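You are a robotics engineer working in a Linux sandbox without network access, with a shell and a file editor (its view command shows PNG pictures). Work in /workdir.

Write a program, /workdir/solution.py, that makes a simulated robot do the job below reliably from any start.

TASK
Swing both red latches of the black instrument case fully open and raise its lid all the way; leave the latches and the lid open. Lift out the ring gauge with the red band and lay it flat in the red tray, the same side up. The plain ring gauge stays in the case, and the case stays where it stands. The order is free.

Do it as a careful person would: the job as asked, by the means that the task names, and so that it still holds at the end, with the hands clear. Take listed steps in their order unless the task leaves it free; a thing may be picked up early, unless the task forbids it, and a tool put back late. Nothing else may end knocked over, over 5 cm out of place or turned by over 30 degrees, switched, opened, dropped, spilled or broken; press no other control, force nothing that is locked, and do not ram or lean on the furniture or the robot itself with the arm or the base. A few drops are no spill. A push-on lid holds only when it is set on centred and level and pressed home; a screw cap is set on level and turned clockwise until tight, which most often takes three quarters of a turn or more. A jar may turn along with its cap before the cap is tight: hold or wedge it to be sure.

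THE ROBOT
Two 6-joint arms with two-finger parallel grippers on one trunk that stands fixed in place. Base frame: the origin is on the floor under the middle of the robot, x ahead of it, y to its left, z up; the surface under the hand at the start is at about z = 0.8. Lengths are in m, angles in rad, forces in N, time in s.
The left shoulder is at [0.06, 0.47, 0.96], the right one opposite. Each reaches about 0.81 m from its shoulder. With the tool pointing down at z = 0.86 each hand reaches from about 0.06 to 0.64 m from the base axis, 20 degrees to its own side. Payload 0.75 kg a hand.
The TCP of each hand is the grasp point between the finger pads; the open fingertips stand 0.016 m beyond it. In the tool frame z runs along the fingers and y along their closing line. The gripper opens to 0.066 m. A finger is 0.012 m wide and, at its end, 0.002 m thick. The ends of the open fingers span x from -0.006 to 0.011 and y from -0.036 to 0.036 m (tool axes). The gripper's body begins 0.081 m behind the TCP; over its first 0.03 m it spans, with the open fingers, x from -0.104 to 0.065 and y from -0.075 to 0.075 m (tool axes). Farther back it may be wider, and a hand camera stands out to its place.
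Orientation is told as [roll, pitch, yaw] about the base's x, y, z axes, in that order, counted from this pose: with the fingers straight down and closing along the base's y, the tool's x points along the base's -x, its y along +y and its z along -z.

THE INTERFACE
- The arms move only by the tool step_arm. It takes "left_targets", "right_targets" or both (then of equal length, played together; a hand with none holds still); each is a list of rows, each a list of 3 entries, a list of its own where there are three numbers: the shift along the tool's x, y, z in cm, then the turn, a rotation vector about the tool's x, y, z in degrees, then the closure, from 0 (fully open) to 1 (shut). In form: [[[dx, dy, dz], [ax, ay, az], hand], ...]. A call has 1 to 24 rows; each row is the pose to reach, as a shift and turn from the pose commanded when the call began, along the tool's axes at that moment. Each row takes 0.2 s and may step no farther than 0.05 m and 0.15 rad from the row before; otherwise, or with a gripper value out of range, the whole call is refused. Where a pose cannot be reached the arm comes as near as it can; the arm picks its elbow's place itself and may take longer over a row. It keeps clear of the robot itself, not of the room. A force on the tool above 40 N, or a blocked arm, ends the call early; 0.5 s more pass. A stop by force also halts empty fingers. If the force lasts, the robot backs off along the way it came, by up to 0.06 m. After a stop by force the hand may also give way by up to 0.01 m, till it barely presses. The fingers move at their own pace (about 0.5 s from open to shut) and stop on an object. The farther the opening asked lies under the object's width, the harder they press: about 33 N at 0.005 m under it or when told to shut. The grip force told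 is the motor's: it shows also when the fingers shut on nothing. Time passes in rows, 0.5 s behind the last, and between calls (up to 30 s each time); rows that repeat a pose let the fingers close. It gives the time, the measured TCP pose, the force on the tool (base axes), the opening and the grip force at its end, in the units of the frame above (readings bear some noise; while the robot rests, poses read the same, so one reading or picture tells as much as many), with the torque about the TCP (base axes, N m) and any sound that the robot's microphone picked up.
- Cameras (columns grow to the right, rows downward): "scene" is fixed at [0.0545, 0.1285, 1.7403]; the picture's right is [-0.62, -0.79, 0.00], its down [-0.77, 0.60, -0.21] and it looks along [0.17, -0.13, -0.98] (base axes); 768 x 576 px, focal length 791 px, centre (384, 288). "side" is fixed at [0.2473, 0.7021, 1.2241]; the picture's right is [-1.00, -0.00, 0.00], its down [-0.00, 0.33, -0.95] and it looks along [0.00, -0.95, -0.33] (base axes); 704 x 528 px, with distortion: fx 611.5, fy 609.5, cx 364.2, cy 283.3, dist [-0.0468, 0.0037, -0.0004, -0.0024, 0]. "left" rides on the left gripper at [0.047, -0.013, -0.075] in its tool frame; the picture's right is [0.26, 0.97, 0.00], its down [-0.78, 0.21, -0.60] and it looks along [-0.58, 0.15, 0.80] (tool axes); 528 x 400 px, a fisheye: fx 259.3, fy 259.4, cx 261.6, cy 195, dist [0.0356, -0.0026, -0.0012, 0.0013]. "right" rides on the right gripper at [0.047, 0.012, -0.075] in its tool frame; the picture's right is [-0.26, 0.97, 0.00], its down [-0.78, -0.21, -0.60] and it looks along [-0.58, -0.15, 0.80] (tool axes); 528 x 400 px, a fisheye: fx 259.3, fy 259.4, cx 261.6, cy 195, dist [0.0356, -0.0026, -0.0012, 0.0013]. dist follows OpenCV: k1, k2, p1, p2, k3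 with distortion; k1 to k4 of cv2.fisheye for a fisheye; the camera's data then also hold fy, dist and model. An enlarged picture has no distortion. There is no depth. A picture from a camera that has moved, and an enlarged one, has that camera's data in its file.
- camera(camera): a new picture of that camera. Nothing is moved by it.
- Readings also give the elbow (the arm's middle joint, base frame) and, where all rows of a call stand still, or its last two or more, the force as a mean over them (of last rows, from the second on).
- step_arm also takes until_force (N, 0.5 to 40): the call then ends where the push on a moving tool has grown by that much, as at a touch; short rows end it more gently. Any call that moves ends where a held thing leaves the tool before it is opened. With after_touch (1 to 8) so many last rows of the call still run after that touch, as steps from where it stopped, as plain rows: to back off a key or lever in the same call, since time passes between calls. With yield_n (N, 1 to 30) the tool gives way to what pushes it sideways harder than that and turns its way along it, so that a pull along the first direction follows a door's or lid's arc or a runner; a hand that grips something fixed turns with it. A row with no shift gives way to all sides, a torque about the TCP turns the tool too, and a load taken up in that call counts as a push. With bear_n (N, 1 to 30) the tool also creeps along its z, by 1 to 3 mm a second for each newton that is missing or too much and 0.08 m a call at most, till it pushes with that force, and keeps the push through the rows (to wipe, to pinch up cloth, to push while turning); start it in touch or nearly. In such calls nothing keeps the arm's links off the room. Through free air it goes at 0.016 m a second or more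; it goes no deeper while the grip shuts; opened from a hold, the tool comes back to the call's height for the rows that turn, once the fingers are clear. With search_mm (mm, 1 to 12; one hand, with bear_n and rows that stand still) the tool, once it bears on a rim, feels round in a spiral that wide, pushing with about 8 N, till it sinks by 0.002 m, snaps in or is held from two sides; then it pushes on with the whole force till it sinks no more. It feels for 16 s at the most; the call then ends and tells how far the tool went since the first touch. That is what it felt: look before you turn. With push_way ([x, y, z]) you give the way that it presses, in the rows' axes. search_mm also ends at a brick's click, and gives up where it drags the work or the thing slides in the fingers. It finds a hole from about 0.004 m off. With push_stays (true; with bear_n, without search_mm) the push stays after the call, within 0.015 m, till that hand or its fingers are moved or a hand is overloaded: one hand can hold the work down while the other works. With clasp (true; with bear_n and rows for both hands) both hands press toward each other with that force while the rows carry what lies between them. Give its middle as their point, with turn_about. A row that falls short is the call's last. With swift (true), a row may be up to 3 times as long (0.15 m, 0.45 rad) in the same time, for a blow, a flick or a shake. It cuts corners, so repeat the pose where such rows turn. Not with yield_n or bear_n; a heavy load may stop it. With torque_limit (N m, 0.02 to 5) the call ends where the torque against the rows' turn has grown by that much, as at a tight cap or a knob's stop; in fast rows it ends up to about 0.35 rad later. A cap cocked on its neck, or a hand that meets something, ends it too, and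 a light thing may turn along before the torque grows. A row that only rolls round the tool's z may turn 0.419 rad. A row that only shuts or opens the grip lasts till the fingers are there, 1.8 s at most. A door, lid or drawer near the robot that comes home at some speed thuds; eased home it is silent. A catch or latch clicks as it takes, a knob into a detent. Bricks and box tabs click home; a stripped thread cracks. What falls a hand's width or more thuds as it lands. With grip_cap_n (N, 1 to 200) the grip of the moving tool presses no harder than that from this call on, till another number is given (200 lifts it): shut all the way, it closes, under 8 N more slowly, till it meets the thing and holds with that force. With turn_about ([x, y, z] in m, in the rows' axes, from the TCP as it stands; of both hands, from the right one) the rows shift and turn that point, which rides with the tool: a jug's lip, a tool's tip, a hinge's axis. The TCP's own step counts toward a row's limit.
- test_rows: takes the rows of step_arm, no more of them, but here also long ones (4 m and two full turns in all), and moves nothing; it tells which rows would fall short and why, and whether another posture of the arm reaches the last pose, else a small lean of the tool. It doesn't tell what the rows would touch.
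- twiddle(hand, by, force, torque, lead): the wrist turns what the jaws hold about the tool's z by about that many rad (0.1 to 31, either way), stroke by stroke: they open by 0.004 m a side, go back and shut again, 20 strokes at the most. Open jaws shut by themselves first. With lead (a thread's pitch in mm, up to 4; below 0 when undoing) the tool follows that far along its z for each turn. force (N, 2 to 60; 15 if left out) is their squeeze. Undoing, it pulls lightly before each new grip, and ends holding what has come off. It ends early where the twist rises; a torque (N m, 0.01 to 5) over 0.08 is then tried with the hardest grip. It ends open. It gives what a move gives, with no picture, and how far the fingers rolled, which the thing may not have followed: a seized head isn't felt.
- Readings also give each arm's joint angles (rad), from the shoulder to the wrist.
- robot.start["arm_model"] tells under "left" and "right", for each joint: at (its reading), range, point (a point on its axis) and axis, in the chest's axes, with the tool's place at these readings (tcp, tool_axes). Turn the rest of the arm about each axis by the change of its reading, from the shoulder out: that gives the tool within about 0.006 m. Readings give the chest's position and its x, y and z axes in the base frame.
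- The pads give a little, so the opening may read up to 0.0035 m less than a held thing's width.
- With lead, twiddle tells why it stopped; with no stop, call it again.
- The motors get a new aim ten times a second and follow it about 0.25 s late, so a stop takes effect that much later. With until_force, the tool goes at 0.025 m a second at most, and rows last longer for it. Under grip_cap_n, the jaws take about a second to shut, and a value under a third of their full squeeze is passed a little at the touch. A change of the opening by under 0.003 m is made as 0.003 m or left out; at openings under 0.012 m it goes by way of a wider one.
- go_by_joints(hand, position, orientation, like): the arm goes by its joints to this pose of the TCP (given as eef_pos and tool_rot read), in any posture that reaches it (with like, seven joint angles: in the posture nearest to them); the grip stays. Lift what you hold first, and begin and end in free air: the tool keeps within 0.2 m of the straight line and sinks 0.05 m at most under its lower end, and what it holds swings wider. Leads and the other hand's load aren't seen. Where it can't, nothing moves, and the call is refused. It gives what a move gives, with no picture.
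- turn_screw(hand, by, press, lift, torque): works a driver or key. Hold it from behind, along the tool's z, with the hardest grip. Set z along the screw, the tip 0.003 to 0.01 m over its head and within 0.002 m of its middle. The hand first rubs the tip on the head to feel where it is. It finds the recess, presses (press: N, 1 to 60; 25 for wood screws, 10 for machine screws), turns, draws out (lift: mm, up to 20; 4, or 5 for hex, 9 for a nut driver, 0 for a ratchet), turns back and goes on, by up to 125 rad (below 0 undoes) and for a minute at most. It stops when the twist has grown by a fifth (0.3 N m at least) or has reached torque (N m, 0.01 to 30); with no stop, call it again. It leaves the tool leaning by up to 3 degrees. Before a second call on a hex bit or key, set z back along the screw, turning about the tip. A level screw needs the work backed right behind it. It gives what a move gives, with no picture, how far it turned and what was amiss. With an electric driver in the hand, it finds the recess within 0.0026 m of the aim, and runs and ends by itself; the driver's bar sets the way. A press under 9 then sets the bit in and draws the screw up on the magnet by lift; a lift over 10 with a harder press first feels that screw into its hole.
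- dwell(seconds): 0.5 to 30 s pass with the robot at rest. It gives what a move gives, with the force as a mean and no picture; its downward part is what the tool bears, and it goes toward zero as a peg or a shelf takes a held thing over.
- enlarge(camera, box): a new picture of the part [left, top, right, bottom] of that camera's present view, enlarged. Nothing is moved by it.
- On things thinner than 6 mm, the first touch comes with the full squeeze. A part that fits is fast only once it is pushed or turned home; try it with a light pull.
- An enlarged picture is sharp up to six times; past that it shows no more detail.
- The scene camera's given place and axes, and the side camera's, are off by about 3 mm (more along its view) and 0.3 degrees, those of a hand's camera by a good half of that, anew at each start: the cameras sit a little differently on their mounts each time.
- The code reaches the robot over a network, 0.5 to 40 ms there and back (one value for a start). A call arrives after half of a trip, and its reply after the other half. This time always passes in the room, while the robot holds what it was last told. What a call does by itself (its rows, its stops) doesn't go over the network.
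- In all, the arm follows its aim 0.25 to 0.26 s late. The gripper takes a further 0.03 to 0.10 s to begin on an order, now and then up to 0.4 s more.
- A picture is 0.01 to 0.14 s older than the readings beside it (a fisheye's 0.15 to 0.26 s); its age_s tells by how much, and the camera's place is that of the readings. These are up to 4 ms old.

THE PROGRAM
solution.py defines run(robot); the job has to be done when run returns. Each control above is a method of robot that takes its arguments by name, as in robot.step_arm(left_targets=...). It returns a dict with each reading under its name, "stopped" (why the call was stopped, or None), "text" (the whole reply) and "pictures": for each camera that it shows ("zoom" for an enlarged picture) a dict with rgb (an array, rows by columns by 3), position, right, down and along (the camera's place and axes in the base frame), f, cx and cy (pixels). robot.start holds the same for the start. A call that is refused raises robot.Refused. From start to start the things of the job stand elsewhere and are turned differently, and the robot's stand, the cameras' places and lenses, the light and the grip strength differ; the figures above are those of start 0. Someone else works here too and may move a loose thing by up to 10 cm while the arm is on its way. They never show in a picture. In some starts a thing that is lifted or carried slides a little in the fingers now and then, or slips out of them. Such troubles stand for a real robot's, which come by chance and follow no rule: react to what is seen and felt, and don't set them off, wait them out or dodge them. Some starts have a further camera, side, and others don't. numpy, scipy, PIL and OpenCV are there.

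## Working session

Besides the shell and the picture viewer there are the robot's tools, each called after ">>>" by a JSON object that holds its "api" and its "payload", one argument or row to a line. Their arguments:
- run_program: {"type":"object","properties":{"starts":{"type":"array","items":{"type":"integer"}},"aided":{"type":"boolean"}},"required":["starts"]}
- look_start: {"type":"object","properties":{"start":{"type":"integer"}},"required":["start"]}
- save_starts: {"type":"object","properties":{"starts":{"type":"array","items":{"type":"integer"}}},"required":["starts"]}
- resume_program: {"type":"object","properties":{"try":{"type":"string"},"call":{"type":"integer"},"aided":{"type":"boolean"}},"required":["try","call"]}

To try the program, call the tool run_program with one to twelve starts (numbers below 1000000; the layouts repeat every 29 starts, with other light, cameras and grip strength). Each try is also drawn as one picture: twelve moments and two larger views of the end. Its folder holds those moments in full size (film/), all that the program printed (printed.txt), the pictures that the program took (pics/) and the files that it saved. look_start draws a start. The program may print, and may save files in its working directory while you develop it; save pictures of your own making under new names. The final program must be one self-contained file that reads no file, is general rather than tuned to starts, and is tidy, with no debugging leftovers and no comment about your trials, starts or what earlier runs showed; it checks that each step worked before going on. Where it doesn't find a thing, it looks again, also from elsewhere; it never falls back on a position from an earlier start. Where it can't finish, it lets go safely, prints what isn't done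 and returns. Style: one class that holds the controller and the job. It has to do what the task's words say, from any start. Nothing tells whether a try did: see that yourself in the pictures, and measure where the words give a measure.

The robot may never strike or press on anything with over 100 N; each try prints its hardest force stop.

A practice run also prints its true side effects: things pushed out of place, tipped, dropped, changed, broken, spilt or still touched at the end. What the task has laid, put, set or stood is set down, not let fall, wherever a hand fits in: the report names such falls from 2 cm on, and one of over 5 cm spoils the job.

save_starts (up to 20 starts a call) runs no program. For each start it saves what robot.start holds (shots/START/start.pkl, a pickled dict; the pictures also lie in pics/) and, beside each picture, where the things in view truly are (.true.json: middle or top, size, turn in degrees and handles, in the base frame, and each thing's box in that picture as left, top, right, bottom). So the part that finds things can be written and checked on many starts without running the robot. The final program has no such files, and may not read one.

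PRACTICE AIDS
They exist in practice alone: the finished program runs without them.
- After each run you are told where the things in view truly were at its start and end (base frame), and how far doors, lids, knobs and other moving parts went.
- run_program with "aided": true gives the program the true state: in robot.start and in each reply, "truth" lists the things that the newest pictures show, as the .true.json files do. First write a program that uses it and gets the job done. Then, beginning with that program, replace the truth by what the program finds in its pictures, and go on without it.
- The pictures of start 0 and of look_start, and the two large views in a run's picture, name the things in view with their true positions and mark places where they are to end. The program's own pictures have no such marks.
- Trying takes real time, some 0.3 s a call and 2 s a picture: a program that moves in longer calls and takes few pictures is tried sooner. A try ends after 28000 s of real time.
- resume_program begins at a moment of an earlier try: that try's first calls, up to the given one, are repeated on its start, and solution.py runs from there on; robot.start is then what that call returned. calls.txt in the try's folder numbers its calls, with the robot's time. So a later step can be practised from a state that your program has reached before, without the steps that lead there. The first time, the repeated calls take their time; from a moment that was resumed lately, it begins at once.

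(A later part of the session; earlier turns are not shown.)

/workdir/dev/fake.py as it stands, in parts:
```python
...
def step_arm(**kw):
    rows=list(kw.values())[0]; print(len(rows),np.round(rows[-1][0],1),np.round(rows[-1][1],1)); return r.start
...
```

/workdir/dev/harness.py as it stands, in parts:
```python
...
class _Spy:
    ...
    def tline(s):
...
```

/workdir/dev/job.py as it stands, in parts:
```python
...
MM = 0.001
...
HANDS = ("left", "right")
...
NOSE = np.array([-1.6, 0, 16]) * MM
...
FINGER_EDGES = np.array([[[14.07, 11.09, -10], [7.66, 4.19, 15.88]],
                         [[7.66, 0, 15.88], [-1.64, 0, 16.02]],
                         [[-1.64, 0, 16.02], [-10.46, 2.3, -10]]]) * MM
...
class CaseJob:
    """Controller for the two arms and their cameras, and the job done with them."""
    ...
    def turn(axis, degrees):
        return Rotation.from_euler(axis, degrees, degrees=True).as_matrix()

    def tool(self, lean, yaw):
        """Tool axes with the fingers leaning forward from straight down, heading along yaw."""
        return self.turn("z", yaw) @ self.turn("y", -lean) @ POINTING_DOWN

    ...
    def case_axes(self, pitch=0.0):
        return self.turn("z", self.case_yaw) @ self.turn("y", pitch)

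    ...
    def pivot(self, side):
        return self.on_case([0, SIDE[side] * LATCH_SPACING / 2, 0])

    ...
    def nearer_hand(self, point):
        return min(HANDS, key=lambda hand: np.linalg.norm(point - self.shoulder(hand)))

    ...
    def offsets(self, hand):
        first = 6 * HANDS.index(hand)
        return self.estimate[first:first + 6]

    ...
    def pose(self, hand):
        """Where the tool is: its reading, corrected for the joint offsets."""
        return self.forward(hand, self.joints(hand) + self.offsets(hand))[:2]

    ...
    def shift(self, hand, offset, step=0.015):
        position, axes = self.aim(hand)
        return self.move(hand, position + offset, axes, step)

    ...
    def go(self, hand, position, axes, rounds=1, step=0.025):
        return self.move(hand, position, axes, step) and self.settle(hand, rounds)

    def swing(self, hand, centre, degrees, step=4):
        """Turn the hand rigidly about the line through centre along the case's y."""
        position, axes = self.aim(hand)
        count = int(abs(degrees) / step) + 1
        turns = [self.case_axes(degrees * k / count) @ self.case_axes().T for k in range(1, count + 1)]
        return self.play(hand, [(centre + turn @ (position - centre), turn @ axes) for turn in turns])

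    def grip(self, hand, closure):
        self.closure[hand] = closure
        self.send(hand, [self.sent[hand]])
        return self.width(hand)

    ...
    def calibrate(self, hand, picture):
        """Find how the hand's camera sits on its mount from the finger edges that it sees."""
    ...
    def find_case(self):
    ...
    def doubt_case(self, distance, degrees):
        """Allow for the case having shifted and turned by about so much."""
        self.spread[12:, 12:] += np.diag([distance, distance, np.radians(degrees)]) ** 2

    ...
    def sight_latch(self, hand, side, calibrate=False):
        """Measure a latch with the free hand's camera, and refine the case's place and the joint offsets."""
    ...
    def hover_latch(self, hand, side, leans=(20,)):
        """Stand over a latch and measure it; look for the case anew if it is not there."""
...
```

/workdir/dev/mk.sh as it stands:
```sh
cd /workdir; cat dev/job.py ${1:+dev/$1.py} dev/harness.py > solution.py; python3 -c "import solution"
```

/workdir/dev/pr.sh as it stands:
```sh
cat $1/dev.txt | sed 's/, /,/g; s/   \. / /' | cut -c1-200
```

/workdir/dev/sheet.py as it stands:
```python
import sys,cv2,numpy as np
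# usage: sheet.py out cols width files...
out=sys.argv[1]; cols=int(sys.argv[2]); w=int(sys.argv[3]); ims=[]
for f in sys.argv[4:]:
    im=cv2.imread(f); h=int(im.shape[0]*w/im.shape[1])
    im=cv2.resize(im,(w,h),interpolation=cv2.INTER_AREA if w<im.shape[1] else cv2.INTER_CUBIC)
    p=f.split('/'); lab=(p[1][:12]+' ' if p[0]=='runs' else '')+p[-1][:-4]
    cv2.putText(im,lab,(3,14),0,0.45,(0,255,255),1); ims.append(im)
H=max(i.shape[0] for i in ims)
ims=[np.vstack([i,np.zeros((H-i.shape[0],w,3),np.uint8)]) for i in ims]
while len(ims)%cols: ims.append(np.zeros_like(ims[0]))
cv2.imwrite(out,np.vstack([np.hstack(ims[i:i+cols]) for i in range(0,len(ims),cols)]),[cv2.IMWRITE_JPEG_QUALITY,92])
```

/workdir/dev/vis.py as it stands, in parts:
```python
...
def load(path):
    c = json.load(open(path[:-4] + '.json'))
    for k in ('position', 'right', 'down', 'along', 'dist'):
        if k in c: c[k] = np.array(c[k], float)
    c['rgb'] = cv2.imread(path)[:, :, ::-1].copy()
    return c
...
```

```bash
cd /workdir && cat > dev/nose.py <<'E'
import pickle,numpy as np,sys
sys.path.insert(0,'dev'); import job
run=sys.argv[1]; side=sys.argv[2]; a,b=int(sys.argv[3]),int(sys.argv[4]); off=np.radians(eval(sys.argv[5])); piv=np.array(eval(sys.argv[6]))/1000; s=int(run.split('start')[1])%29
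class R: start=pickle.load(open(f'shots/{s}/start.pkl','rb'))
J=job.CaseJob(R); L=pickle.load(open(run+'/log.pkl','rb')); np.set_printoptions(suppress=True,linewidth=200); p0=None
for e in L:
    if e['name']!='step_arm' or not a<=e['n']<=b: continue
    h='left' if 'left_targets' in e['kw'] else 'right'; J.now=e['r']; J.offsets(h)[:]=off
    T=e['T'][side+' case latch']
    if p0 is None: p0=np.array(T['pivot'])
    p,F=J.pose(h); pv=piv+T['pivot']-p0
    n=(p+F@job.NOSE-pv)*1000; D=(p+F@job.FINGER_EDGES[2][1]-pv)*1000; B=(p+F@job.FINGER_EDGES[1][0]-pv)*1000
    xs=[n[0]+(z-n[2])*(D[0]-n[0])/(D[2]-n[2]) for z in (35,40,45)]
    print(e['n'],'lean %.1f'%np.degrees(np.arcsin(F[0,2])),'nose',n[[0,2]].round(1),'B',B[[0,2]].round(1),'edge x at 35,40,45',np.round(xs,1),'ang',T['now'],'w',e['r'][h+'_width'],e['r'][h+'_grip_force'])
E
python3 dev/nose.py runs/012_start19 right 17 31 "[0.1,-0.1,-0.1,2.9,-2.2,-3.9]" "[389.8,-64.6,818.7]"; python3 dev/nose.py runs/012_start19 left 75 89 "[0.5,0.1,0.2,-3.5,-0.1,-1.5]" "[394.9,120.2,819]";  python3 dev/nose.py runs/012_start0 right 19 33 "[0.3,0.3,-0.1,-2.0,0.4,-0.3]" "[295.4,22.4,818.7]"; python3 dev/nose.py runs/012_start11 right 19 27 "[-0.9,-0.1,-0.1,2.9,0.1,-0.6]" "[453.2,-70.6,818.9]"
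```

```text
17 lean 13.9 nose [ 1.4 22.5] B [-7.6 20.4] edge x at 35,40,45 [2.5 2.9 3.3] ang 0.0 w 0.0499 0.0
18 lean 13.9 nose [ 1.4 22.7] B [-7.7 20.5] edge x at 35,40,45 [2.4 2.8 3.3] ang 0.1 w 0.0278 32.8
19 lean -2.9 nose [-4.2 22.5] B [-13.4  23.1] edge x at 35,40,45 [0.8 2.8 4.8] ang 5.6 w 0.0275 32.9
22 lean -8.6 nose [-7.3 22.7] B [-16.4  24.2] edge x at 35,40,45 [-0.9  1.7  4.3] ang 8.4 w 0.0278 33.3
25 lean -14.7 nose [-9.5 23.7] B [-18.5  26.1] edge x at 35,40,45 [-2.   1.3  4.6] ang 10.5 w 0.0278 33.4
28 lean -20.7 nose [-11.4  25.4] B [-20.   28.8] edge x at 35,40,45 [-3.5  0.7  4.8] ang 12.2 w 0.0278 33.3
31 lean -21.0 nose [-11.   25.6] B [-19.6  29. ] edge x at 35,40,45 [-3.2  0.9  5.1] ang 12.2 w 0.0656 0.1
75 lean 13.9 nose [ 1.6 23.3] B [-7.4 21.2] edge x at 35,40,45 [2.6 3.  3.5] ang 0.0 w 0.0499 0.0
76 lean 13.9 nose [ 1.6 23.5] B [-7.4 21.4] edge x at 35,40,45 [2.6 3.  3.4] ang 0.0 w 0.0275 32.4
77 lean -2.8 nose [-2.1 24. ] B [-11.4  24.6] edge x at 35,40,45 [2.2 4.2 6.2] ang 2.5 w 0.0278 33.0
80 lean -9.2 nose [-4.8 24.7] B [-14.   26.3] edge x at 35,40,45 [0.6 3.2 5.9] ang 5.0 w 0.0278 33.1
83 lean -15.0 nose [-6.9 25. ] B [-15.8  27.6] edge x at 35,40,45 [-0.2  3.1  6.4] ang 8.2 w 0.0278 33.1
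86 lean -21.1 nose [-9.3 26.4] B [-17.9  29.8] edge x at 35,40,45 [-2.1  2.   6.2] ang 10.1 w 0.0278 32.7
89 lean -21.4 nose [-9.3 24.9] B [-17.8  28.4] edge x at 35,40,45 [-0.7  3.5  7.7] ang 10.1 w 0.0656 0.1
19 lean 14.1 nose [ 2.  22.3] B [-7.  20.1] edge x at 35,40,45 [3.  3.5 3.9] ang 0.0 w 0.05 0.0
20 lean 14.1 nose [ 1.9 22.6] B [-7.1 20.4] edge x at 35,40,45 [2.9 3.3 3.7] ang -0.0 w 0.0277 33.0
21 lean -3.1 nose [-3.6 23.4] B [-12.8  24. ] edge x at 35,40,45 [1.1 3.1 5.1] ang 0.3 w 0.0277 32.9
24 lean -9.0 nose [-5.3 24.5] B [-14.4  26.1] edge x at 35,40,45 [0.3 2.9 5.6] ang 0.3 w 0.0277 33.3
27 lean -14.9 nose [-7.2 25.5] B [-16.2  28. ] edge x at 35,40,45 [-0.9  2.4  5.8] ang 0.2 w 0.0277 33.8
30 lean -21.0 nose [-9.3 27.3] B [-17.9  30.7] edge x at 35,40,45 [-2.9  1.3  5.5] ang 0.2 w 0.0272 31.7
33 lean -21.4 nose [-9.7 27.6] B [-18.3  31.1] edge x at 35,40,45 [-3.5  0.7  5. ] ang 0.0 w 0.0659 0.0
19 lean 13.8 nose [ 0.5 21.4] B [-8.5 19.3] edge x at 35,40,45 [1.7 2.2 2.6] ang 0.0 w 0.0501 0.0
20 lean 13.8 nose [-0.1 21.3] B [-9.1 19.2] edge x at 35,40,45 [1.2 1.6 2. ] ang 0.1 w 0.0276 24.0
21 lean -2.9 nose [-3.6 21.8] B [-12.8  22.4] edge x at 35,40,45 [1.7 3.7 5.6] ang 2.4 w 0.0278 23.7
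24 lean -8.8 nose [-7.  22.1] B [-16.1  23.6] edge x at 35,40,45 [-0.2  2.4  5. ] ang 6.3 w 0.0278 23.9
27 lean 32.2 nose [-19.8  10.9] B [-27.7   6. ] edge x at 35,40,45 [-25.6 -26.8 -28. ] ang 47.3 w 0.0278 24.7
```

```bash
cd /workdir && python3 dev/sheet.py /tmp/s.jpg 3 500 runs/014_start0/pics/*zoom.png runs/012_start11/pics/048_right.png; ls runs/014_start0/pics/*zoom.png runs/014_start0/film | tr '\n' ' '
```

```text
runs/014_start0/pics/009_zoom.png runs/014_start0/pics/013_zoom.png runs/014_start0/pics/018_zoom.png runs/014_start0/pics/027_zoom.png runs/014_start0/pics/033_zoom.png runs/014_start0/pics/039_zoom.png  runs/014_start0/film: 00_0s.png 01_6s.png 02_6s.png 03_6s.png 04_12s.png 05_18s.png 06_18s.png 07_24s.png 08_29s.png 09_36s.png 10_36s.png 11_38s.png 
```

View /tmp/s.jpg

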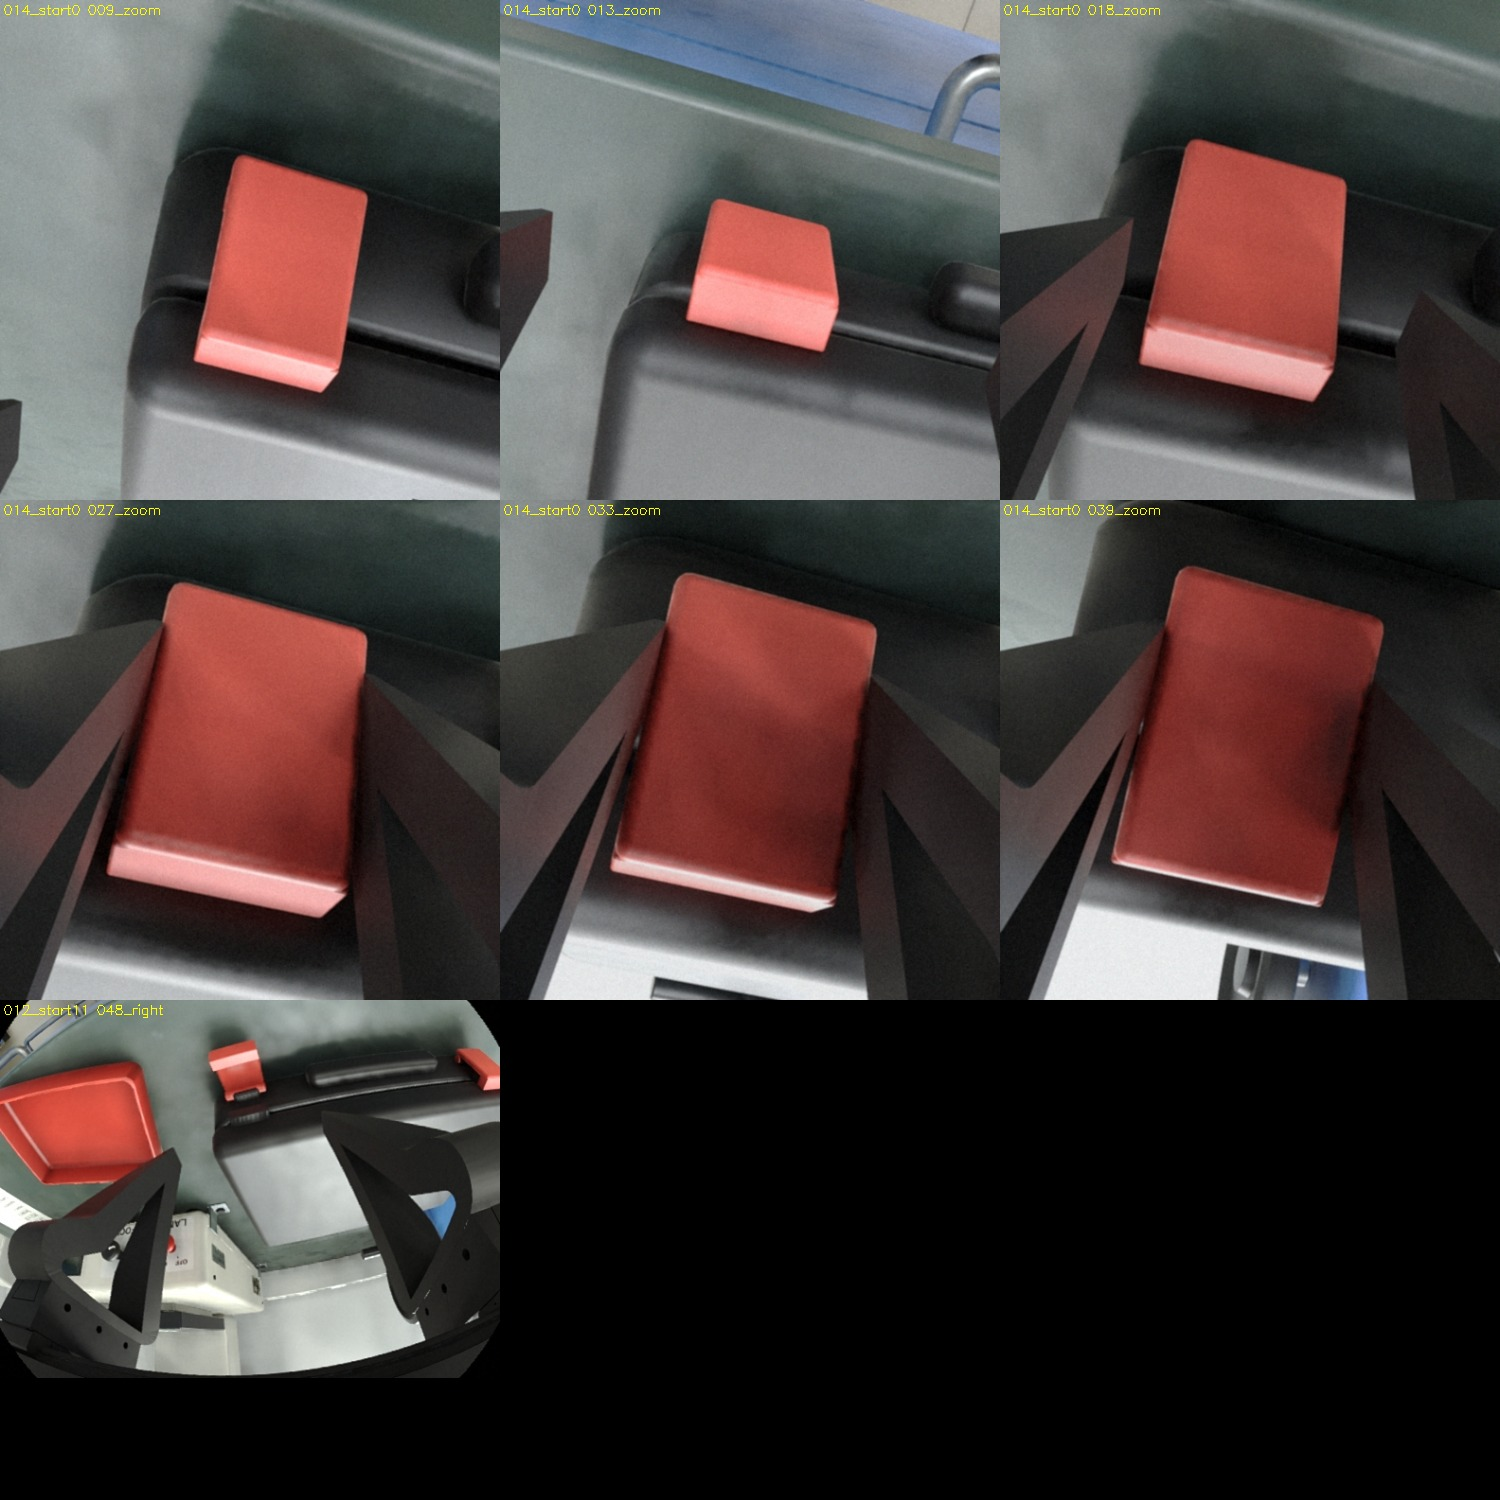

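```bash
cd /workdir && ls runs/011_start11 runs/010_start0 runs/008_start1; cat > /tmp/a.py <<'E'
import pickle,numpy as np,sys,json,os
for run in ('runs/010_start0','runs/010_start11','runs/010_start19','runs/011_start11'):
    L=pickle.load(open(run+'/log.pkl','rb')); print(run)
    print(' '.join(f"{e['n']}:{e['T']['left case latch']['now']}/{e['T']['right case latch']['now']}" for e in L if e['name']=='step_arm' and any(0.05<e['T'][k+' case latch']['now']<15 for k in('left','right'))))
    print(max(max(e['r'].get('left_grip_force',0),e['r'].get('right_grip_force',0)) for e in L))
E
python3 /tmp/a.py; for r in 005 006 007 008; do echo $r; grep -i -o "latch[^;]*" runs/${r}_start1/printed.txt | head -3; head -c 1500 runs/${r}_start1/printed.txt | tail -c 900; done
```

```text
runs/008_start1:
calls.txt
film
film.png
log.pkl
pics
printed.txt
solution.py

runs/010_start0:
calls.txt
dev.txt
film
film.png
log.pkl
pics
printed.txt
solution.py

runs/011_start11:
calls.txt
dev.txt
film
film.png
log.pkl
obs.pkl
pics
printed.txt
solution.py
runs/010_start0
18:0.0/1.8 19:0.0/0.2 36:0.0/0.3 37:0.0/0.2 54:0.0/0.5 55:0.0/0.2 72:0.0/1.5 73:0.0/0.2 90:0.0/1.0 91:0.0/0.2 108:0.0/2.4 109:0.0/0.2 125:0.0/1.6 126:0.0/0.2
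33.6
runs/010_start11
14:0.0/2.3 15:0.0/0.4 31:0.0/0.1 32:0.0/5.8 65:1.2/80.0 66:0.3/80.0 82:0.8/80.0 83:0.3/80.0 97:0.4/80.0 98:0.3/80.0 115:1.0/80.0 116:0.3/80.0 131:1.1/80.0 132:0.3/80.0 149:0.5/80.0 150:0.3/80.0 165:0.6/80.0 166:0.3/80.0
24.7
runs/010_start19
18:0.0/8.3 58:6.3/80.0
33.4
runs/011_start11
62:0.2/0.0 66:1.9/0.0 70:7.4/0.0 74:7.4/0.0 75:7.4/0.0
24.3
005
d-p [-2.3  2.8 -6.3] F [-1.3, -0.7, 7.5] w 0.0277 g 32.9 {}
14 a10 left p [0.3889 0.2056 0.8604] rot [ -0.5 -25.7   0.4] cmd-p [-7.1  2.9 -7.4] F [9.6, -9.5, 11.0] w 0.0277 g 33.5 {}
   parts [('left ', 0.2), ('right', 0.0), ('instr', -0.0)] [0.58, 0.117, 0.836]
16 a20 left p [0.3885 0.2057 0.8604] rot [ -0.6 -26.2   0.4] cmd-p [-11.4   2.8  -9.5] F [17.0, -12.5, 8.7] w 0.0277 g 32.8 {}
   parts [('left ', 0.6), ('right', 0.0), ('instr', -0.0)] [0.58, 0.117, 0.836]
18 a30 left p [0.3851 0.2059 0.8604] rot [ -0.8 -26.5   0.7] cmd-p [-12.2   2.6 -12.3] F [18.8, -11.1, 9.8] w 0.0277 g 32.6 {}
   parts [('left ', 1.0), ('right', 0.0), ('instr', -0.0)] [0.578, 0.118, 0.836]
21 a40 left p [0.3838 0.2059 0.8603] rot [ -1.  -26.9   0.6] cmd-p [-14.6   2.6 -15.8] F [18.1, -8.8, 13.7] w 0.0277 g 33.4 {}
   parts [('left ', 2.2), ('right', 0.0), ('instr', -0.0)] [0.577, 0.119, 0.836]
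23 a50 left p 006
.0201 0.8584] rot [ -0.1 -49.1   0. ] cmd-p [-6.1  2.4 -7.3] F [7.5, -4.3, 4.0] w 0.0275 g 32.6 {}
   parts [('left ', 0.0), ('right', 0.3), ('instr', -0.0)] [0.579, 0.118, 0.836]
19 a40 left p [0.3787 0.0202 0.8584] rot [ -0.1 -50.    0. ] cmd-p [-10.9   2.3 -12.6] F [10.2, -6.3, 7.4] w 0.0275 g 33.0 {}
   parts [('left ', 0.0), ('right', 0.4), ('instr', -0.0)] [0.578, 0.118, 0.836]
21 a55 left p [0.378  0.0214 0.8586] rot [ -0.6 -43.7   0.8] cmd-p [-13.9   1.1 -18.3] F [5.8, 6.1, 10.0] w 0.0275 g 33.5 {}
   parts [('left ', 0.0), ('right', 0.1), ('instr', -0.0)] [0.576, 0.117, 0.836]
23 a70 left p [0.3792 0.0225 0.8584] rot [ -0.9 -36.3   0.5] cmd-p [-16.8  -0.  -24.5] F [3.3, 6.7, 16.5] w 0.0277 g 33.2 {}
   parts [('left ', 0.0), ('right', 0.1), ('instr', -0.0)] [0.576, 0.117, 0.836]
25 a85 left p [0.3807 0.0235 0.8584] rot [ -1.1 -28.6   0.2] cmd-p [-18.   -1.  -31.4] F [-5.3, 21.8,007
, 0.45, -0.07] left p [0.3893 0.2029 0.8372] rot [ -0.8 -38.9   0.4] cmd-p [-1.   2.  -3.2] F [2.9, -2.5, 1.7] w 0.0277 g 32.8 {}
   L,R,lid 0.2 0.0 -0.0 [0.4, 0.21, 0.819] [0.398, 0.026, 0.819]
18 a20 M[-0.05, 0.52, -0.09] left p [0.3883 0.2018 0.8365] rot [ -0.9 -43.8   0.4] cmd-p [-1.1  3.1 -3.3] F [1.0, -2.0, 4.5] w 0.0277 g 32.9 {}
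   L,R,lid 0.2 0.0 -0.0 [0.401, 0.21, 0.819] [0.399, 0.026, 0.819]
20 a26 M[0.06, 0.52, 0.04] left p [0.3867 0.2013 0.8359] rot [ -1.3 -49.7   0.8] cmd-p [-0.9  3.6 -3.8] F [3.0, -4.2, 3.7] w 0.0277 g 32.5 {}
   L,R,lid 0.2 0.0 -0.0 [0.401, 0.21, 0.819] [0.399, 0.026, 0.819]
22 a32 M[-0.2, 0.61, -0.18] left p [0.3855 0.2005 0.8348] rot [ -1.7 -55.7   1.2] cmd-p [-0.8  4.4 -4. ] F [-0.7, -3.4, 5.6] w 0.0277 g 33.4 {}
   L,R,lid 0.2 0.0 -0.0 [0.401, 0.21, 0.819] [0.399, 0.026, 0.819]
   L,R,lid 0.0 0.0 -0.0 [0.401, 0.21, 0.819] [0.398, 0.026, 0.819]
  fit [008
8 -5.3  0.1] cmd-p [ 1.8  0.3 -0.4] F [-16.9, 21.7, -1.3] w 0.0277 g 33.4 {}
   L,R,lid 0.0 8.2 -0.0 [0.396, 0.21, 0.819] [0.395, 0.026, 0.819]
22 b20 left p [0.3817 0.0201 0.8531] rot [  0.1 -21.3   0.5] cmd-p [ 2.7  4.1 -3.3] F [2.7, -14.2, 11.0] w 0.0277 g 32.9 {}
   L,R,lid 0.0 24.6 -0.0 [0.396, 0.208, 0.819] [0.398, 0.024, 0.819]
24 b40 left p [0.3809 0.0201 0.8527] rot [ -0.3 -22.5   0.3] cmd-p [-2.9  4.1 -8.5] F [6.6, -16.1, 12.4] w 0.0277 g 33.2 {}
   L,R,lid 0.0 26.2 -0.0 [0.396, 0.208, 0.819] [0.398, 0.024, 0.819]
26 b60 left p [0.3788 0.02   0.851 ] rot [ -0.6 -23.1   0.3] cmd-p [ -4.8   4.2 -14.3] F [6.1, -12.6, 14.9] w 0.0277 g 32.7 {}
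   L,R,lid 0.0 31.3 -0.0 [0.396, 0.208, 0.819] [0.398, 0.024, 0.819]
28 b80 left p [0.3775 0.0194 0.8492] rot [ -1.  -23.2   0.5] cmd-p [ -4.7   4.8 -21. ] F [-0.2, -2.5, 18.5] w 0.0277 g 32.6 {}
   L,R,lid 0.0 36.1 -0.0 [0.396, 0.208, 0.819] 
```

```bash
cd /workdir && sh dev/pr.sh runs/010_start0 | head -48 | cut -c1-150; grep -n "def pull_latch" -A28 runs/010_start0/solution.py; grep -n "def pinch" -A22 runs/010_start0/solution.py
```

```text
0 calibrate left -> None [-1.2,0.7,-0.1] | L0(0,0,0) R0(0,0,0) lid-0.0
0 calibrate right -> None [0.1,-2.7,-0.9] | L0(0,0,0) R0(0,0,0) lid-0.0
1  l 7 [219.3,421.0,1101.1] [-0.3,-10.2,-19.8] F [7,-5,9] w 0.0659 L0(0,0,0) R0(0,0,0) lid-0.0
2  r 11 [225.1,-424.0,1100.2] [0.9,-10.4,19.9] F [8,3,6] w 0.0659 L0(0,0,0) R0(0,0,0) lid-0.0
3 find_case -> None ({[293.3,202.2,819.0],[293.9,17.2,819.0]},0.177) | L0(0,0,0) R0(0,0,0) lid-0.0
4  l 17 [279.7,21.1,893.9] [0.1,-22.0,0.3] F [-6,20,0] w 0.0659 L0(0,0,0) R0(0,0,0) lid-0.0
5  l 2 [276.7,16.6,892.9] [0.2,-22.1,0.3] F [-5,18,-1] w 0.0659 L0(0,0,0) R0(0,0,0) lid-0.0
6 calibrate left -> None [-1.5,0.7,-0.3] | L0(0,0,0) R0(0,0,0) lid-0.0
7 fit_latch right -> ([289.9,21.0,818.1],M[2.9,-1.3,1.1],-2.915)  | L0(0,0,0) R0(0,0,0) lid-0.0
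7 hover_latch left right -> M[2.9,-1.3,1.1] 0.000 | L0(0,0,0) R0(0,0,0) lid-0.0
8  l 3 [276.6,16.9,875.6] [-0.6,-22.4,0.3] F [1,-5,6] w 0.05 L0(0,0,0) R0(0,0,0) lid-0.0
9  l 2 [276.3,21.8,867.6] [-0.1,-22.1,0.0] F [2,-5,6] w 0.05 L0(0,0,0) R0(0,0,0) lid-0.0
11 fit_latch right -> ([291.1,22.0,817.1],M[3.6,-1.3,1.0],-3.619)  | L0(0,0,0) R0(0,0,0) lid-0.0
12  l 3 [286.1,21.4,855.6] [-0.6,-22.6,0.2] F [1,-5,6] w 0.05 L0(0,0,0) R0(0,0,0) lid-0.0
13  l 2 [286.7,23.0,852.4] [-0.2,-22.3,0.2] F [-2,4,3] w 0.05 L0(0,0,0) R0(0,0,0) lid-0.0
14  l 2 [286.2,24.5,851.7] [0.3,-22.0,0.0] F [-3,6,2] w 0.05 L0(0,0,0) R0(0,0,0) lid-0.0
15  l 2 [285.8,25.1,852.0] [0.7,-21.9,-0.2] F [-7,18,0] w 0.05 L0(0,0,0) R0(0,0,0) lid-0.0
16  l 2 [287.8,21.9,854.9] [0.0,-21.8,0.5] F [-6,20,0] w 0.05 L0(0,0,0) R0(0,0,0) lid-0.0
17  l 2 [288.0,21.6,854.9] [-0.1,-21.8,0.6] F [-2,4,5] w 0.0277 L0(0,0,0) R-0(0,0,0) lid-0.0
17 pinch left right -> True  | L0(0,0,0) R-0(0,0,0) lid-0.0
18  l 7 [287.7,20.0,858.8] [-0.1,1.6,0.8] F [-12,19,0] w 0.0277 L0(0,0,0) R2(0,0,0) lid-0.0
19  l 9 [272.4,19.4,852.4] [-1.0,-38.0,1.5] F [5,-5,6] w 0.0277 L0(-8,-5,0) R0(-11,-5,0) lid-0.0
20  l 2 [272.5,19.8,852.6] [-0.9,-38.1,1.5] F [0,4,-2] w 0.0657 L0(-8,-5,0) R0(-11,-5,0) lid-0.0
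21  l 3 [249.0,21.9,853.9] [1.9,-37.7,-0.7] F [3,-13,-8] w 0.0657 L0(-8,-5,0) R0(-11,-5,0) lid-0.0
21 pull_latch left right -> None  | L0(-8,-5,0) R0(-11,-5,0) lid-0.0
22  l 4 [273.2,27.2,873.1] [2.5,-21.5,-0.9] F [-2,1,-9] w 0.0657 L0(-8,-5,0) R0(-11,-5,0) lid-0.0
23  l 3 [274.5,21.4,889.1] [1.1,-21.7,-0.2] F [-1,2,-11] w 0.0657 L0(-8,-5,0) R0(-11,-5,0) lid-0.0
24 calibrate left -> None [-1.5,0.7,-0.3] | L0(-8,-5,0) R0(-11,-5,0) lid-0.0
25 fit_latch right -> ([279.3,16.1,818.4],M[2.7,-1.2,0.4],-2.741)  | L0(-8,-5,0) R0(-11,-5,0) lid-0.0
25 hover_latch left right -> M[2.7,-1.2,0.4] 0.174 | L0(-8,-5,0) R0(-11,-5,0) lid-0.0
26  l 3 [267.8,14.9,892.5] [0.1,-22.2,0.3] F [-4,14,1] w 0.0498 L0(-8,-5,0) R0(-11,-5,0) lid-0.0
27  l 3 [267.5,12.8,873.6] [-0.7,-22.5,0.6] F [1,-3,6] w 0.0498 L0(-8,-5,0) R0(-11,-5,0) lid-0.0
29 fit_latch right -> ([279.9,16.9,817.3],M[3.2,-1.3,0.1],-3.177)  | L0(-8,-5,0) R0(-11,-5,0) lid-0.0
30  l 3 [274.9,15.6,854.2] [-0.8,-22.4,0.4] F [1,-4,6] w 0.0498 L0(-8,-5,0) R0(-11,-5,0) lid-0.0
31  l 2 [275.9,17.8,852.0] [-0.1,-22.2,0.2] F [-3,7,3] w 0.0498 L0(-8,-5,0) R0(-11,-5,0) lid-0.0
32  l 2 [275.6,19.2,851.9] [0.2,-22.1,0.1] F [-3,10,2] w 0.0498 L0(-8,-5,0) R0(-11,-5,0) lid-0.0
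33  l 2 [275.3,20.4,852.2] [0.7,-22.0,0.1] F [-4,17,0] w 0.0498 L0(-8,-5,0) R0(-11,-5,0) lid-0.0
34  l 2 [276.0,17.1,857.1] [0.4,-22.1,0.3] F [-5,20,0] w 0.0498 L0(-8,-5,0) R0(-11,-5,0) lid-0.0
35  l 2 [276.2,16.9,857.1] [0.4,-22.1,0.2] F [-2,8,4] w 0.0277 L0(-9,-5,0) R0(-11,-5,0) lid-0.0
35 pinch left right -> True  | L0(-9,-5,0) R0(-11,-5,0) lid-0.0
36  l 7 [277.2,15.1,860.5] [-0.3,1.3,-0.1] F [-8,17,1] w 0.0277 L0(-8,-4,0) R0(-12,-4,0) lid-0.0
37  l 9 [260.1,15.8,853.9] [-0.8,-38.3,1.2] F [6,-4,7] w 0.0277 L0(-20,-8,0) R0(-23,-8,0) lid-0.0
38  l 2 [260.4,16.4,854.0] [-0.6,-38.4,1.3] F [0,4,-1] w 0.0657 L0(-20,-8,0) R0(-23,-8,0) lid-0.0
39  l 3 [234.7,18.7,853.4] [2.7,-37.9,-1.3] F [1,-13,-7] w 0.0657 L0(-20,-8,0) R0(-23,-8,0) lid-0.0
39 pull_latch left right -> None  | L0(-20,-8,0) R0(-23,-8,0) lid-0.0
40  l 4 [261.0,22.8,872.7] [2.4,-21.8,-1.0] F [-1,2,-10] w 0.0657 L0(-20,-8,0) R0(-23,-8,0) lid-0.0
41  l 3 [262.8,15.4,891.0] [1.1,-21.9,0.0] F [-1,2,-10] w 0.0657 L0(-20,-8,0) R0(-23,-8,0) lid-0.0
42 calibrate left -> None [-1.6,0.6,-0.3] | L0(-20,-8,0) R0(-23,-8,0) lid-0.0
398:    def pull_latch(self, hand, side, latch_axes):
399-        """Pry the latch off its catch, with the lid's edge as a fulcrum, and swing it half open."""
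400-        angle = self.latch_angle[side]
401-        if self.pinch(hand, side, latch_axes, np.array([2, 0, 23]) * MM, 22, LATCH_WIDTH):
402-            if angle > 5 or self.swing(hand, self.pivot[side] + 0.036 * UP, 24):
403-                self.swing(hand, self.pivot[side], -40 + max(angle - 8, 0), 5)
404-        self.let_go(hand)
405-
406-    def press_latch(self, hand, side, latch_axes):
407-        """Press the half-open latch down to its stop with the shut fingertips."""
408-        axes = self.tool(15, self.case_yaw)
409-        hook = np.array([4, 0, 31]) * MM
410-        path = [self.pivot[side] + latch_axes @ self.turn("y", -angle) @ hook - axes @ TIP
411-                for angle in np.linspace(0, LATCH_OPEN - self.latch_angle[side], 6)]
412-        self.grip(hand, 0.97)
413-        if self.go(hand, path[0] + 0.008 * UP, axes, 2):
414-            lag = self.aim[hand][0] - path[0] - 0.008 * UP
415-            path += [path[-1] - depth * UP for depth in (0.004, 0.008, 0.012)]
416-            self.play(hand, [(point + lag, axes) for point in path])
417-        self.shift(hand, 0.05 * UP)
418-
419-    def open_latch(self, side):
420-        hand = self.nearer_hand(self.pivot[side])
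421-        self.park(self.other(hand))
422-        for _ in range(7):
423-            latch_axes = self.hover_latch(hand, side)
424-            if self.latch_angle[side] > LATCH_OPEN - 2:
425-                return
426-            if self.latch_angle[side] < 33:
381:    def pinch(self, hand, side, latch_axes, spot, lean, thickness):
382-        """Close the fingers on both sides of a spot, given in the axes of the shut latch."""
383-        self.closure[hand] = 0.25
384-        axes = self.tool(lean, self.case_yaw)
385-        for standoff, rounds in (([-0.008, 0, 0.014], 1), ([0, 0, 0], 4)):
386-            target = self.pivot[side] + latch_axes @ spot + self.case_axes() @ standoff - axes @ NOSE
387-            if not (self.move(hand, self.aim[hand][0] + target - self.pose(hand)[0], axes, 0.015)
388-                    and self.settle(hand, target, axes, rounds)):
389-                return False
390-            if any(standoff) and not self.sight_latch(hand, side):
391-                return False
392-        return abs(self.grip(hand, 1.0) - thickness) < 4 * MM
393-
394-    def let_go(self, hand):
395-        self.grip(hand, 0.0)
396-        self.shift(hand, -0.03 * self.aim[hand][1][:, 2])
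397-
398-    def pull_latch(self, hand, side, latch_axes):
399-        """Pry the latch off its catch, with the lid's edge as a fulcrum, and swing it half open."""
400-        angle = self.latch_angle[side]
401-        if self.pinch(hand, side, latch_axes, np.array([2, 0, 23]) * MM, 22, LATCH_WIDTH):
402-            if angle > 5 or self.swing(hand, self.pivot[side] + 0.036 * UP, 24):
403-                self.swing(hand, self.pivot[side], -40 + max(angle - 8, 0), 5)
```

```bash
cd /workdir
cat > dev/e8.py <<'E'


def _trial(self, hand, side, cap, lean=19, x=3.5, z=23, down=0, pull=0, centre=(4, 45), roll=0, yaw=0, steps=6, step=3):
    say = self.robot.say
    now = lambda: self.robot.T[side + ' case latch']['now']
    self.closure[hand] = 0.3
    for standoff, rounds in (([-0.008, 0, 0.014], 0), ([0, 0, 0], 2)):
        axes = self.turn('x', roll) @ self.tool(lean, self.case_yaw + yaw)
        self.go(hand, self.pivot(side) + self.case_axes() @ (np.array([x, 0, z]) * MM + standoff) - axes @ NOSE, axes, rounds, 0.015)
        if any(standoff): self.sight_latch(hand, side)
    self.doubt_case(0.004, 1.5)
    self.closure[hand] = 1.0
    self.now = self.robot.step_arm(**{hand + '_targets': [[[0, 0, 0], [0, 0, 0], 1.0]] * 4, 'grip_cap_n': cap})
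    p0 = np.array(self.robot.T[side + ' case latch']['pivot'])
    def nose():
        p, a = self.pose(hand); n = (p + a @ NOSE - self.pivot(side) - self.robot.T[side + ' case latch']['pivot'] + p0) * 1000
        return f'({n[0]:.1f},{n[2]:.1f})'
    out = [nose()]; off = np.array([-pull, 0, -down]) * MM
    if down or pull: self.shift(hand, off); out.append(f'{now()}{nose()}')
    g = self.now[hand + '_grip_force']; top = 0
    for k in range(steps):
        if not self.swing(hand, self.pivot(side) + np.array([centre[0], 0, centre[1]]) * MM + off, step): out.append('STOP'); break
        out.append(now()); top = max(top, now())
        if now() > 0.75: break
    out.append(nose()); out.append(f'Fz{self.now[hand + "_force"][2]}')
    if down or pull: self.shift(hand, -off)
    self.grip(hand, 0.3)
    say('TRIAL', cap, g, *out, 'after', now(), self.robot.tline())
    return top, now()


def _run(self):
    say = self.robot.say
    for hand in HANDS:
        self.calibrate(hand, self.robot.start["pictures"][hand])
    self.find_case()
    side = "right"; hand = self.nearer_hand(self.pivot(side))
    self.hover_latch(hand, side, (45, 0))
    for v in _V:
        say('TRIAL', v)
        for cap in _CAPS:
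            top, after = _trial(self, hand, side, cap, **v)
            if after > 1:
                say('TRIAL popped'); self.closure[hand] = 0.97; axes = self.tool(30, self.case_yaw)
                for spot in ([-0.035, 0, 0.05], [-0.035, 0, 0.028], [-0.005, 0, 0.028], [-0.03, 0, 0.028], [-0.02, 0, 0.05]):
                    self.go(hand, self.pivot(side) + self.case_axes() @ spot - axes @ NOSE, axes, 0)
                self.doubt_case(0.005, 2)
            if top > 0.75: break
_CAPS = (18, 22, 26, 30, 200)
_V = [dict(z=23), dict(z=29), dict(z=29, down=12), dict(z=30, down=20), dict(z=24, down=20), dict(z=17)]
CaseJob.run = _run
E
sh dev/mk.sh e8
```

```text
(no output)
```

>>> {"api": "run_program", "payload": {
  "starts": [0],
  "aided": true
}}

```text
start 0: the program ran to its end; ended at 370 s after 367 calls; force stops 0; side effects: extenso case lid was not taken as far as it goes; picture: runs/015_start0/film.png
truly, at the start (base frame, m): left case latch middle [0.291, 0.204, 0.836], turned to 0.0 degrees (shut 0.0, open 80.0); right case latch middle [0.291, 0.02, 0.836], turned to 0.0 degrees (shut 0.0, open 80.0); instrument case lid middle [0.39, 0.112, 0.85], turned to -0.0 degrees (shut 0.0, open 100.0); scrap tray middle [0.379, -0.199, 0.812], turned -120.0 degrees; thread ring gauge middle [0.39, 0.162, 0.814], turned -88.0 degrees; instrument case middle [0.383, 0.112, 0.818], turned -90.0 degrees; projector lamp switch middle [0.485, -0.2, 0.86], turned to -0.0 degrees (shut 0.0, open 70.0); notching machine clamp lever middle [0.64, 0.285, 1.023], turned to 0.0 degrees (shut 0.0, open 70.0); plain impact blank middle [0.35, 0.405, 0.809], turned -86.0 degrees; plain impact blank middle [0.39, 0.405, 0.809], turned -87.0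 degrees; plain impact blank middle [0.43, 0.405, 0.809], turned -88.0 degrees; projector focus dial middle [0.485, -0.28, 0.86], turned to -0.0 degrees (shut 0.0, open 200.0); notching ram middle [0.693, 0.23, 1.163], slid to 0.0 (shut 0.0, open 0.12); steel specimen tray middle [0.39, 0.45, 0.808], turned -90.0 degrees; notched impact bar middle [0.35, 0.495, 0.809], turned -89.0 degrees; notched impact bar middle [0.39, 0.495, 0.809], turned -92.0 degrees
truly, at the end (base frame, m): left case latch middle [0.314, 0.223, 0.836], turned to 0.1 degrees (shut 0.0, open 80.0); right case latch middle [0.295, 0.04, 0.836], turned to 0.0 degrees (shut 0.0, open 80.0); instrument case lid middle [0.402, 0.121, 0.85], turned to -0.0 degrees (shut 0.0, open 100.0); scrap tray middle [0.379, -0.199, 0.812], turned -120.0 degrees; instrument case middle [0.396, 0.122, 0.818], turned -96.0 degrees; thread ring gauge middle [0.406, 0.169, 0.814], turned -93.0 degrees; middle window bench drawer middle [0.441, 0.15, 0.666], slid to 0.0 (shut 0.0, open 0.38); projector lamp switch middle [0.485, -0.2, 0.86], turned to -0.0 degrees (shut 0.0, open 70.0); test order middle [0.41, -0.5, 0.8], its own corners [[0.298, -0.437, 0.801], [0.313, -0.585, 0.8], [0.522, -0.563, 0.8], [0.507, -0.415, 0.8]], 100% lying open; plain impact blank middle [0.35, 0.405, 0.809], turned -86.0 degrees; projector focus dial middle [0.485, -0.28, 0.86], turned to -0.0 degrees (shut 0.0, open 200.0); plain impact blank middle [0.39, 0.405, 0.809], turned -87.0 degrees; notching machine wheel middle [0.66, 0.104, 0.923], turned to 0.0 degrees (shut 0.0, open 720.0); plain impact blank middle [0.43, 0.405, 0.809], turned -88.0 degrees; steel specimen tray middle [0.39, 0.45, 0.808], turned -90.0 degrees
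truly, parts that move: left case latch turns from 0 (shut) to 80 (open) degrees: 0 at the start, 0 to 0.2 on the way, 0.1 at the end; right case latch turns from 0 (shut) to 80 (open) degrees: 0 at the start, 0 to 1.3 on the way, 0 at the end; instrument case lid turns from 0 (shut) to 100 (open) degrees: -0 at the start, -0 to -0 on the way, -0 at the end; projector lamp switch turns from 0 (shut) to 70 (open) degrees: -0 at the start, -0 to -0 on the way, -0 at the end; notching machine clamp lever turns from 0 (shut) to 70 (open) degrees: 0 at the start, 0 to 0 on the way, 0 at the end; projector focus dial turns from 0 (shut) to 200 (open) degrees: -0 at the start, -0 to -0 on the way, -0 at the end; notching ram slides from 0 (shut) to 120 (open) mm: 0 at the start, 0 to 0 on the way, 0 at the end; cooling bath temperature dial turns from 0 (shut) to 120 (open) degrees: -0 at the start, -0 to -0 on the way, -0 at the end
```

```bash
cd /workdir && grep -E "TRIAL|EXC|Error" runs/015_start0/dev.txt | sed 's/TRIAL //; s/ lid-0.0//'
```

```text
11 {'z': 23}
24 18 16.5 (3.9,22.7) 0.1 0.2 0.2 0.2 0.2 0.2 (-2.4,23.4) Fz-0.9 after 0.0 L0(0,1,0) R0(-1,1,0)
38 22 20.1 (3.0,22.0) -0.0 0.2 0.2 0.2 0.2 0.2 (-2.8,22.4) Fz-1.7 after 0.0 L0(1,2,0) R0(-1,2,0)
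51 26 26.1 (3.3,21.3) -0.0 0.3 0.3 0.3 0.3 0.3 (-2.5,21.7) Fz-1.5 after 0.0 L0(2,4,0) R0(-2,4,0)
65 30 32.7 (3.1,20.4) -0.0 0.5 0.4 0.3 0.3 0.3 (-3.3,20.9) Fz-3.2 after 0.0 L0(2,6,0) R0(-3,6,0)
78 200 32.9 (3.3,22.4) -0.0 0.4 0.4 0.4 0.3 0.3 (-3.1,22.6) Fz-1.4 after 0.0 L0(2,7,0) R0(-3,7,0)
78 {'z': 29}
92 18 16.6 (2.5,26.4) -0.0 0.1 0.2 0.2 0.2 0.2 (-2.0,26.5) Fz-3.4 after 0.0 L0(2,8,0) R0(-4,8,0)
106 22 19.6 (3.3,29.0) 0.0 0.2 0.3 0.2 0.2 0.2 (-0.1,29.0) Fz-1.2 after 0.0 L0(2,10,0) R0(-5,10,0)
119 26 26.6 (3.6,27.4) -0.0 0.3 0.4 0.3 0.3 0.2 (-0.7,27.5) Fz-0.1 after 0.0 L0(2,11,0) R0(-6,11,0)
133 30 32.9 (3.3,27.5) 0.1 0.4 0.6 0.5 0.3 0.3 (-0.9,27.4) Fz1.3 after 0.0 L0(3,12,0) R0(-7,12,0)
147 200 33.1 (3.3,26.5) -0.0 0.2 0.4 0.4 0.3 0.3 (-0.9,26.4) Fz-0.2 after 0.0 L0(3,13,0) R0(-7,13,0)
147 {'z': 29, 'down': 12}
163 18 17.0 (3.1,25.9) -0.0(4.1,24.5) 0.0 0.2 0.2 0.2 0.2 0.2 (-2.0,24.1) Fz10.7 after 0.0 L0(5,13,0) R0(-6,14,0)
179 22 20.7 (4.0,30.0) 0.0(3.5,28.3) 0.1 0.2 0.2 0.2 0.3 0.2 (-0.7,26.9) Fz11.2 after 0.0 L0(5,13,0) R0(-6,14,0)
194 26 26.9 (3.4,28.5) -0.0(3.8,28.0) -0.0 0.2 0.3 0.3 0.4 0.4 (-0.6,26.9) Fz12.9 after 0.0 L0(5,14,0) R0(-6,15,0)
207 30 33.2 (3.4,28.0) -0.0(3.4,27.5) -0.0 0.2 0.3 0.7 1.2 (0.2,26.1) Fz11.5 after 0.0 L0(6,14,0) R0(-5,14,0)
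207 {'z': 30, 'down': 20}
223 18 17.5 (2.9,31.1) 0.0(4.7,22.5) 0.2 0.2 0.2 0.2 0.2 0.2 (-2.3,20.9) Fz11.2 after 0.0 L0(7,14,0) R0(-4,14,0)
239 22 20.1 (3.1,29.7) 0.1(3.6,28.6) 0.1 0.2 0.2 0.2 0.3 0.2 (-1.0,26.4) Fz14.3 after 0.0 L0(9,15,0) R0(-4,15,0)
254 26 26.7 (3.6,29.0) 0.1(3.9,28.5) 0.1 0.3 0.1 0.2 0.4 0.3 (-1.4,26.1) Fz14.9 after 0.0 L0(11,16,0) R0(-3,16,0)
268 30 33.2 (3.6,29.6) 0.1(4.7,29.4) 0.2 0.3 0.2 0.4 0.6 1.2 (0.2,25.9) Fz15.2 after 0.0 L0(12,17,0) R0(-3,17,0)
268 {'z': 24, 'down': 20}
284 18 17.4 (4.3,24.9) 0.1(4.0,22.7) 0.2 0.1 0.1 0.2 0.2 0.1 (-3.9,16.4) Fz8.6 after 0.0 L0(14,17,0) R0(-2,18,0)
300 22 20.2 (3.6,22.2) 0.1(3.6,21.7) 0.2 0.2 0.2 0.2 0.3 0.2 (-3.3,17.9) Fz14.4 after 0.0 L0(17,18,0) R0(0,18,0)
314 26 26.8 (4.1,23.3) 0.1(4.4,22.0) 0.3 0.2 0.3 0.4 0.4 0.3 (-2.0,20.6) Fz15.4 after 0.0 L0(20,19,0) R0(1,20,0)
325 30 33.1 (4.3,23.7) 0.1(4.3,23.3) 0.2 0.3 0.8 (1.1,22.4) Fz17.8 after 0.0 L0(23,18,0) R0(4,19,0)
325 {'z': 17}
339 18 15.9 (4.6,18.8) 0.2 0.2 0.2 0.2 0.2 0.2 (-3.4,18.8) Fz2.7 after 0.0 L0(22,17,0) R0(4,18,0)
353 22 19.9 (3.0,17.0) 0.2 0.2 0.2 0.2 0.1 0.4 (-5.2,16.4) Fz1.0 after 0.0 L0(23,19,0) R0(3,20,0)
367 26 26.0 (2.4,16.7) 0.1 0.2 0.2 0.2 0.3 1.3 (-4.6,16.4) Fz-1.3 after 0.0 L0(23,19,0) R0(3,20,0)
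```

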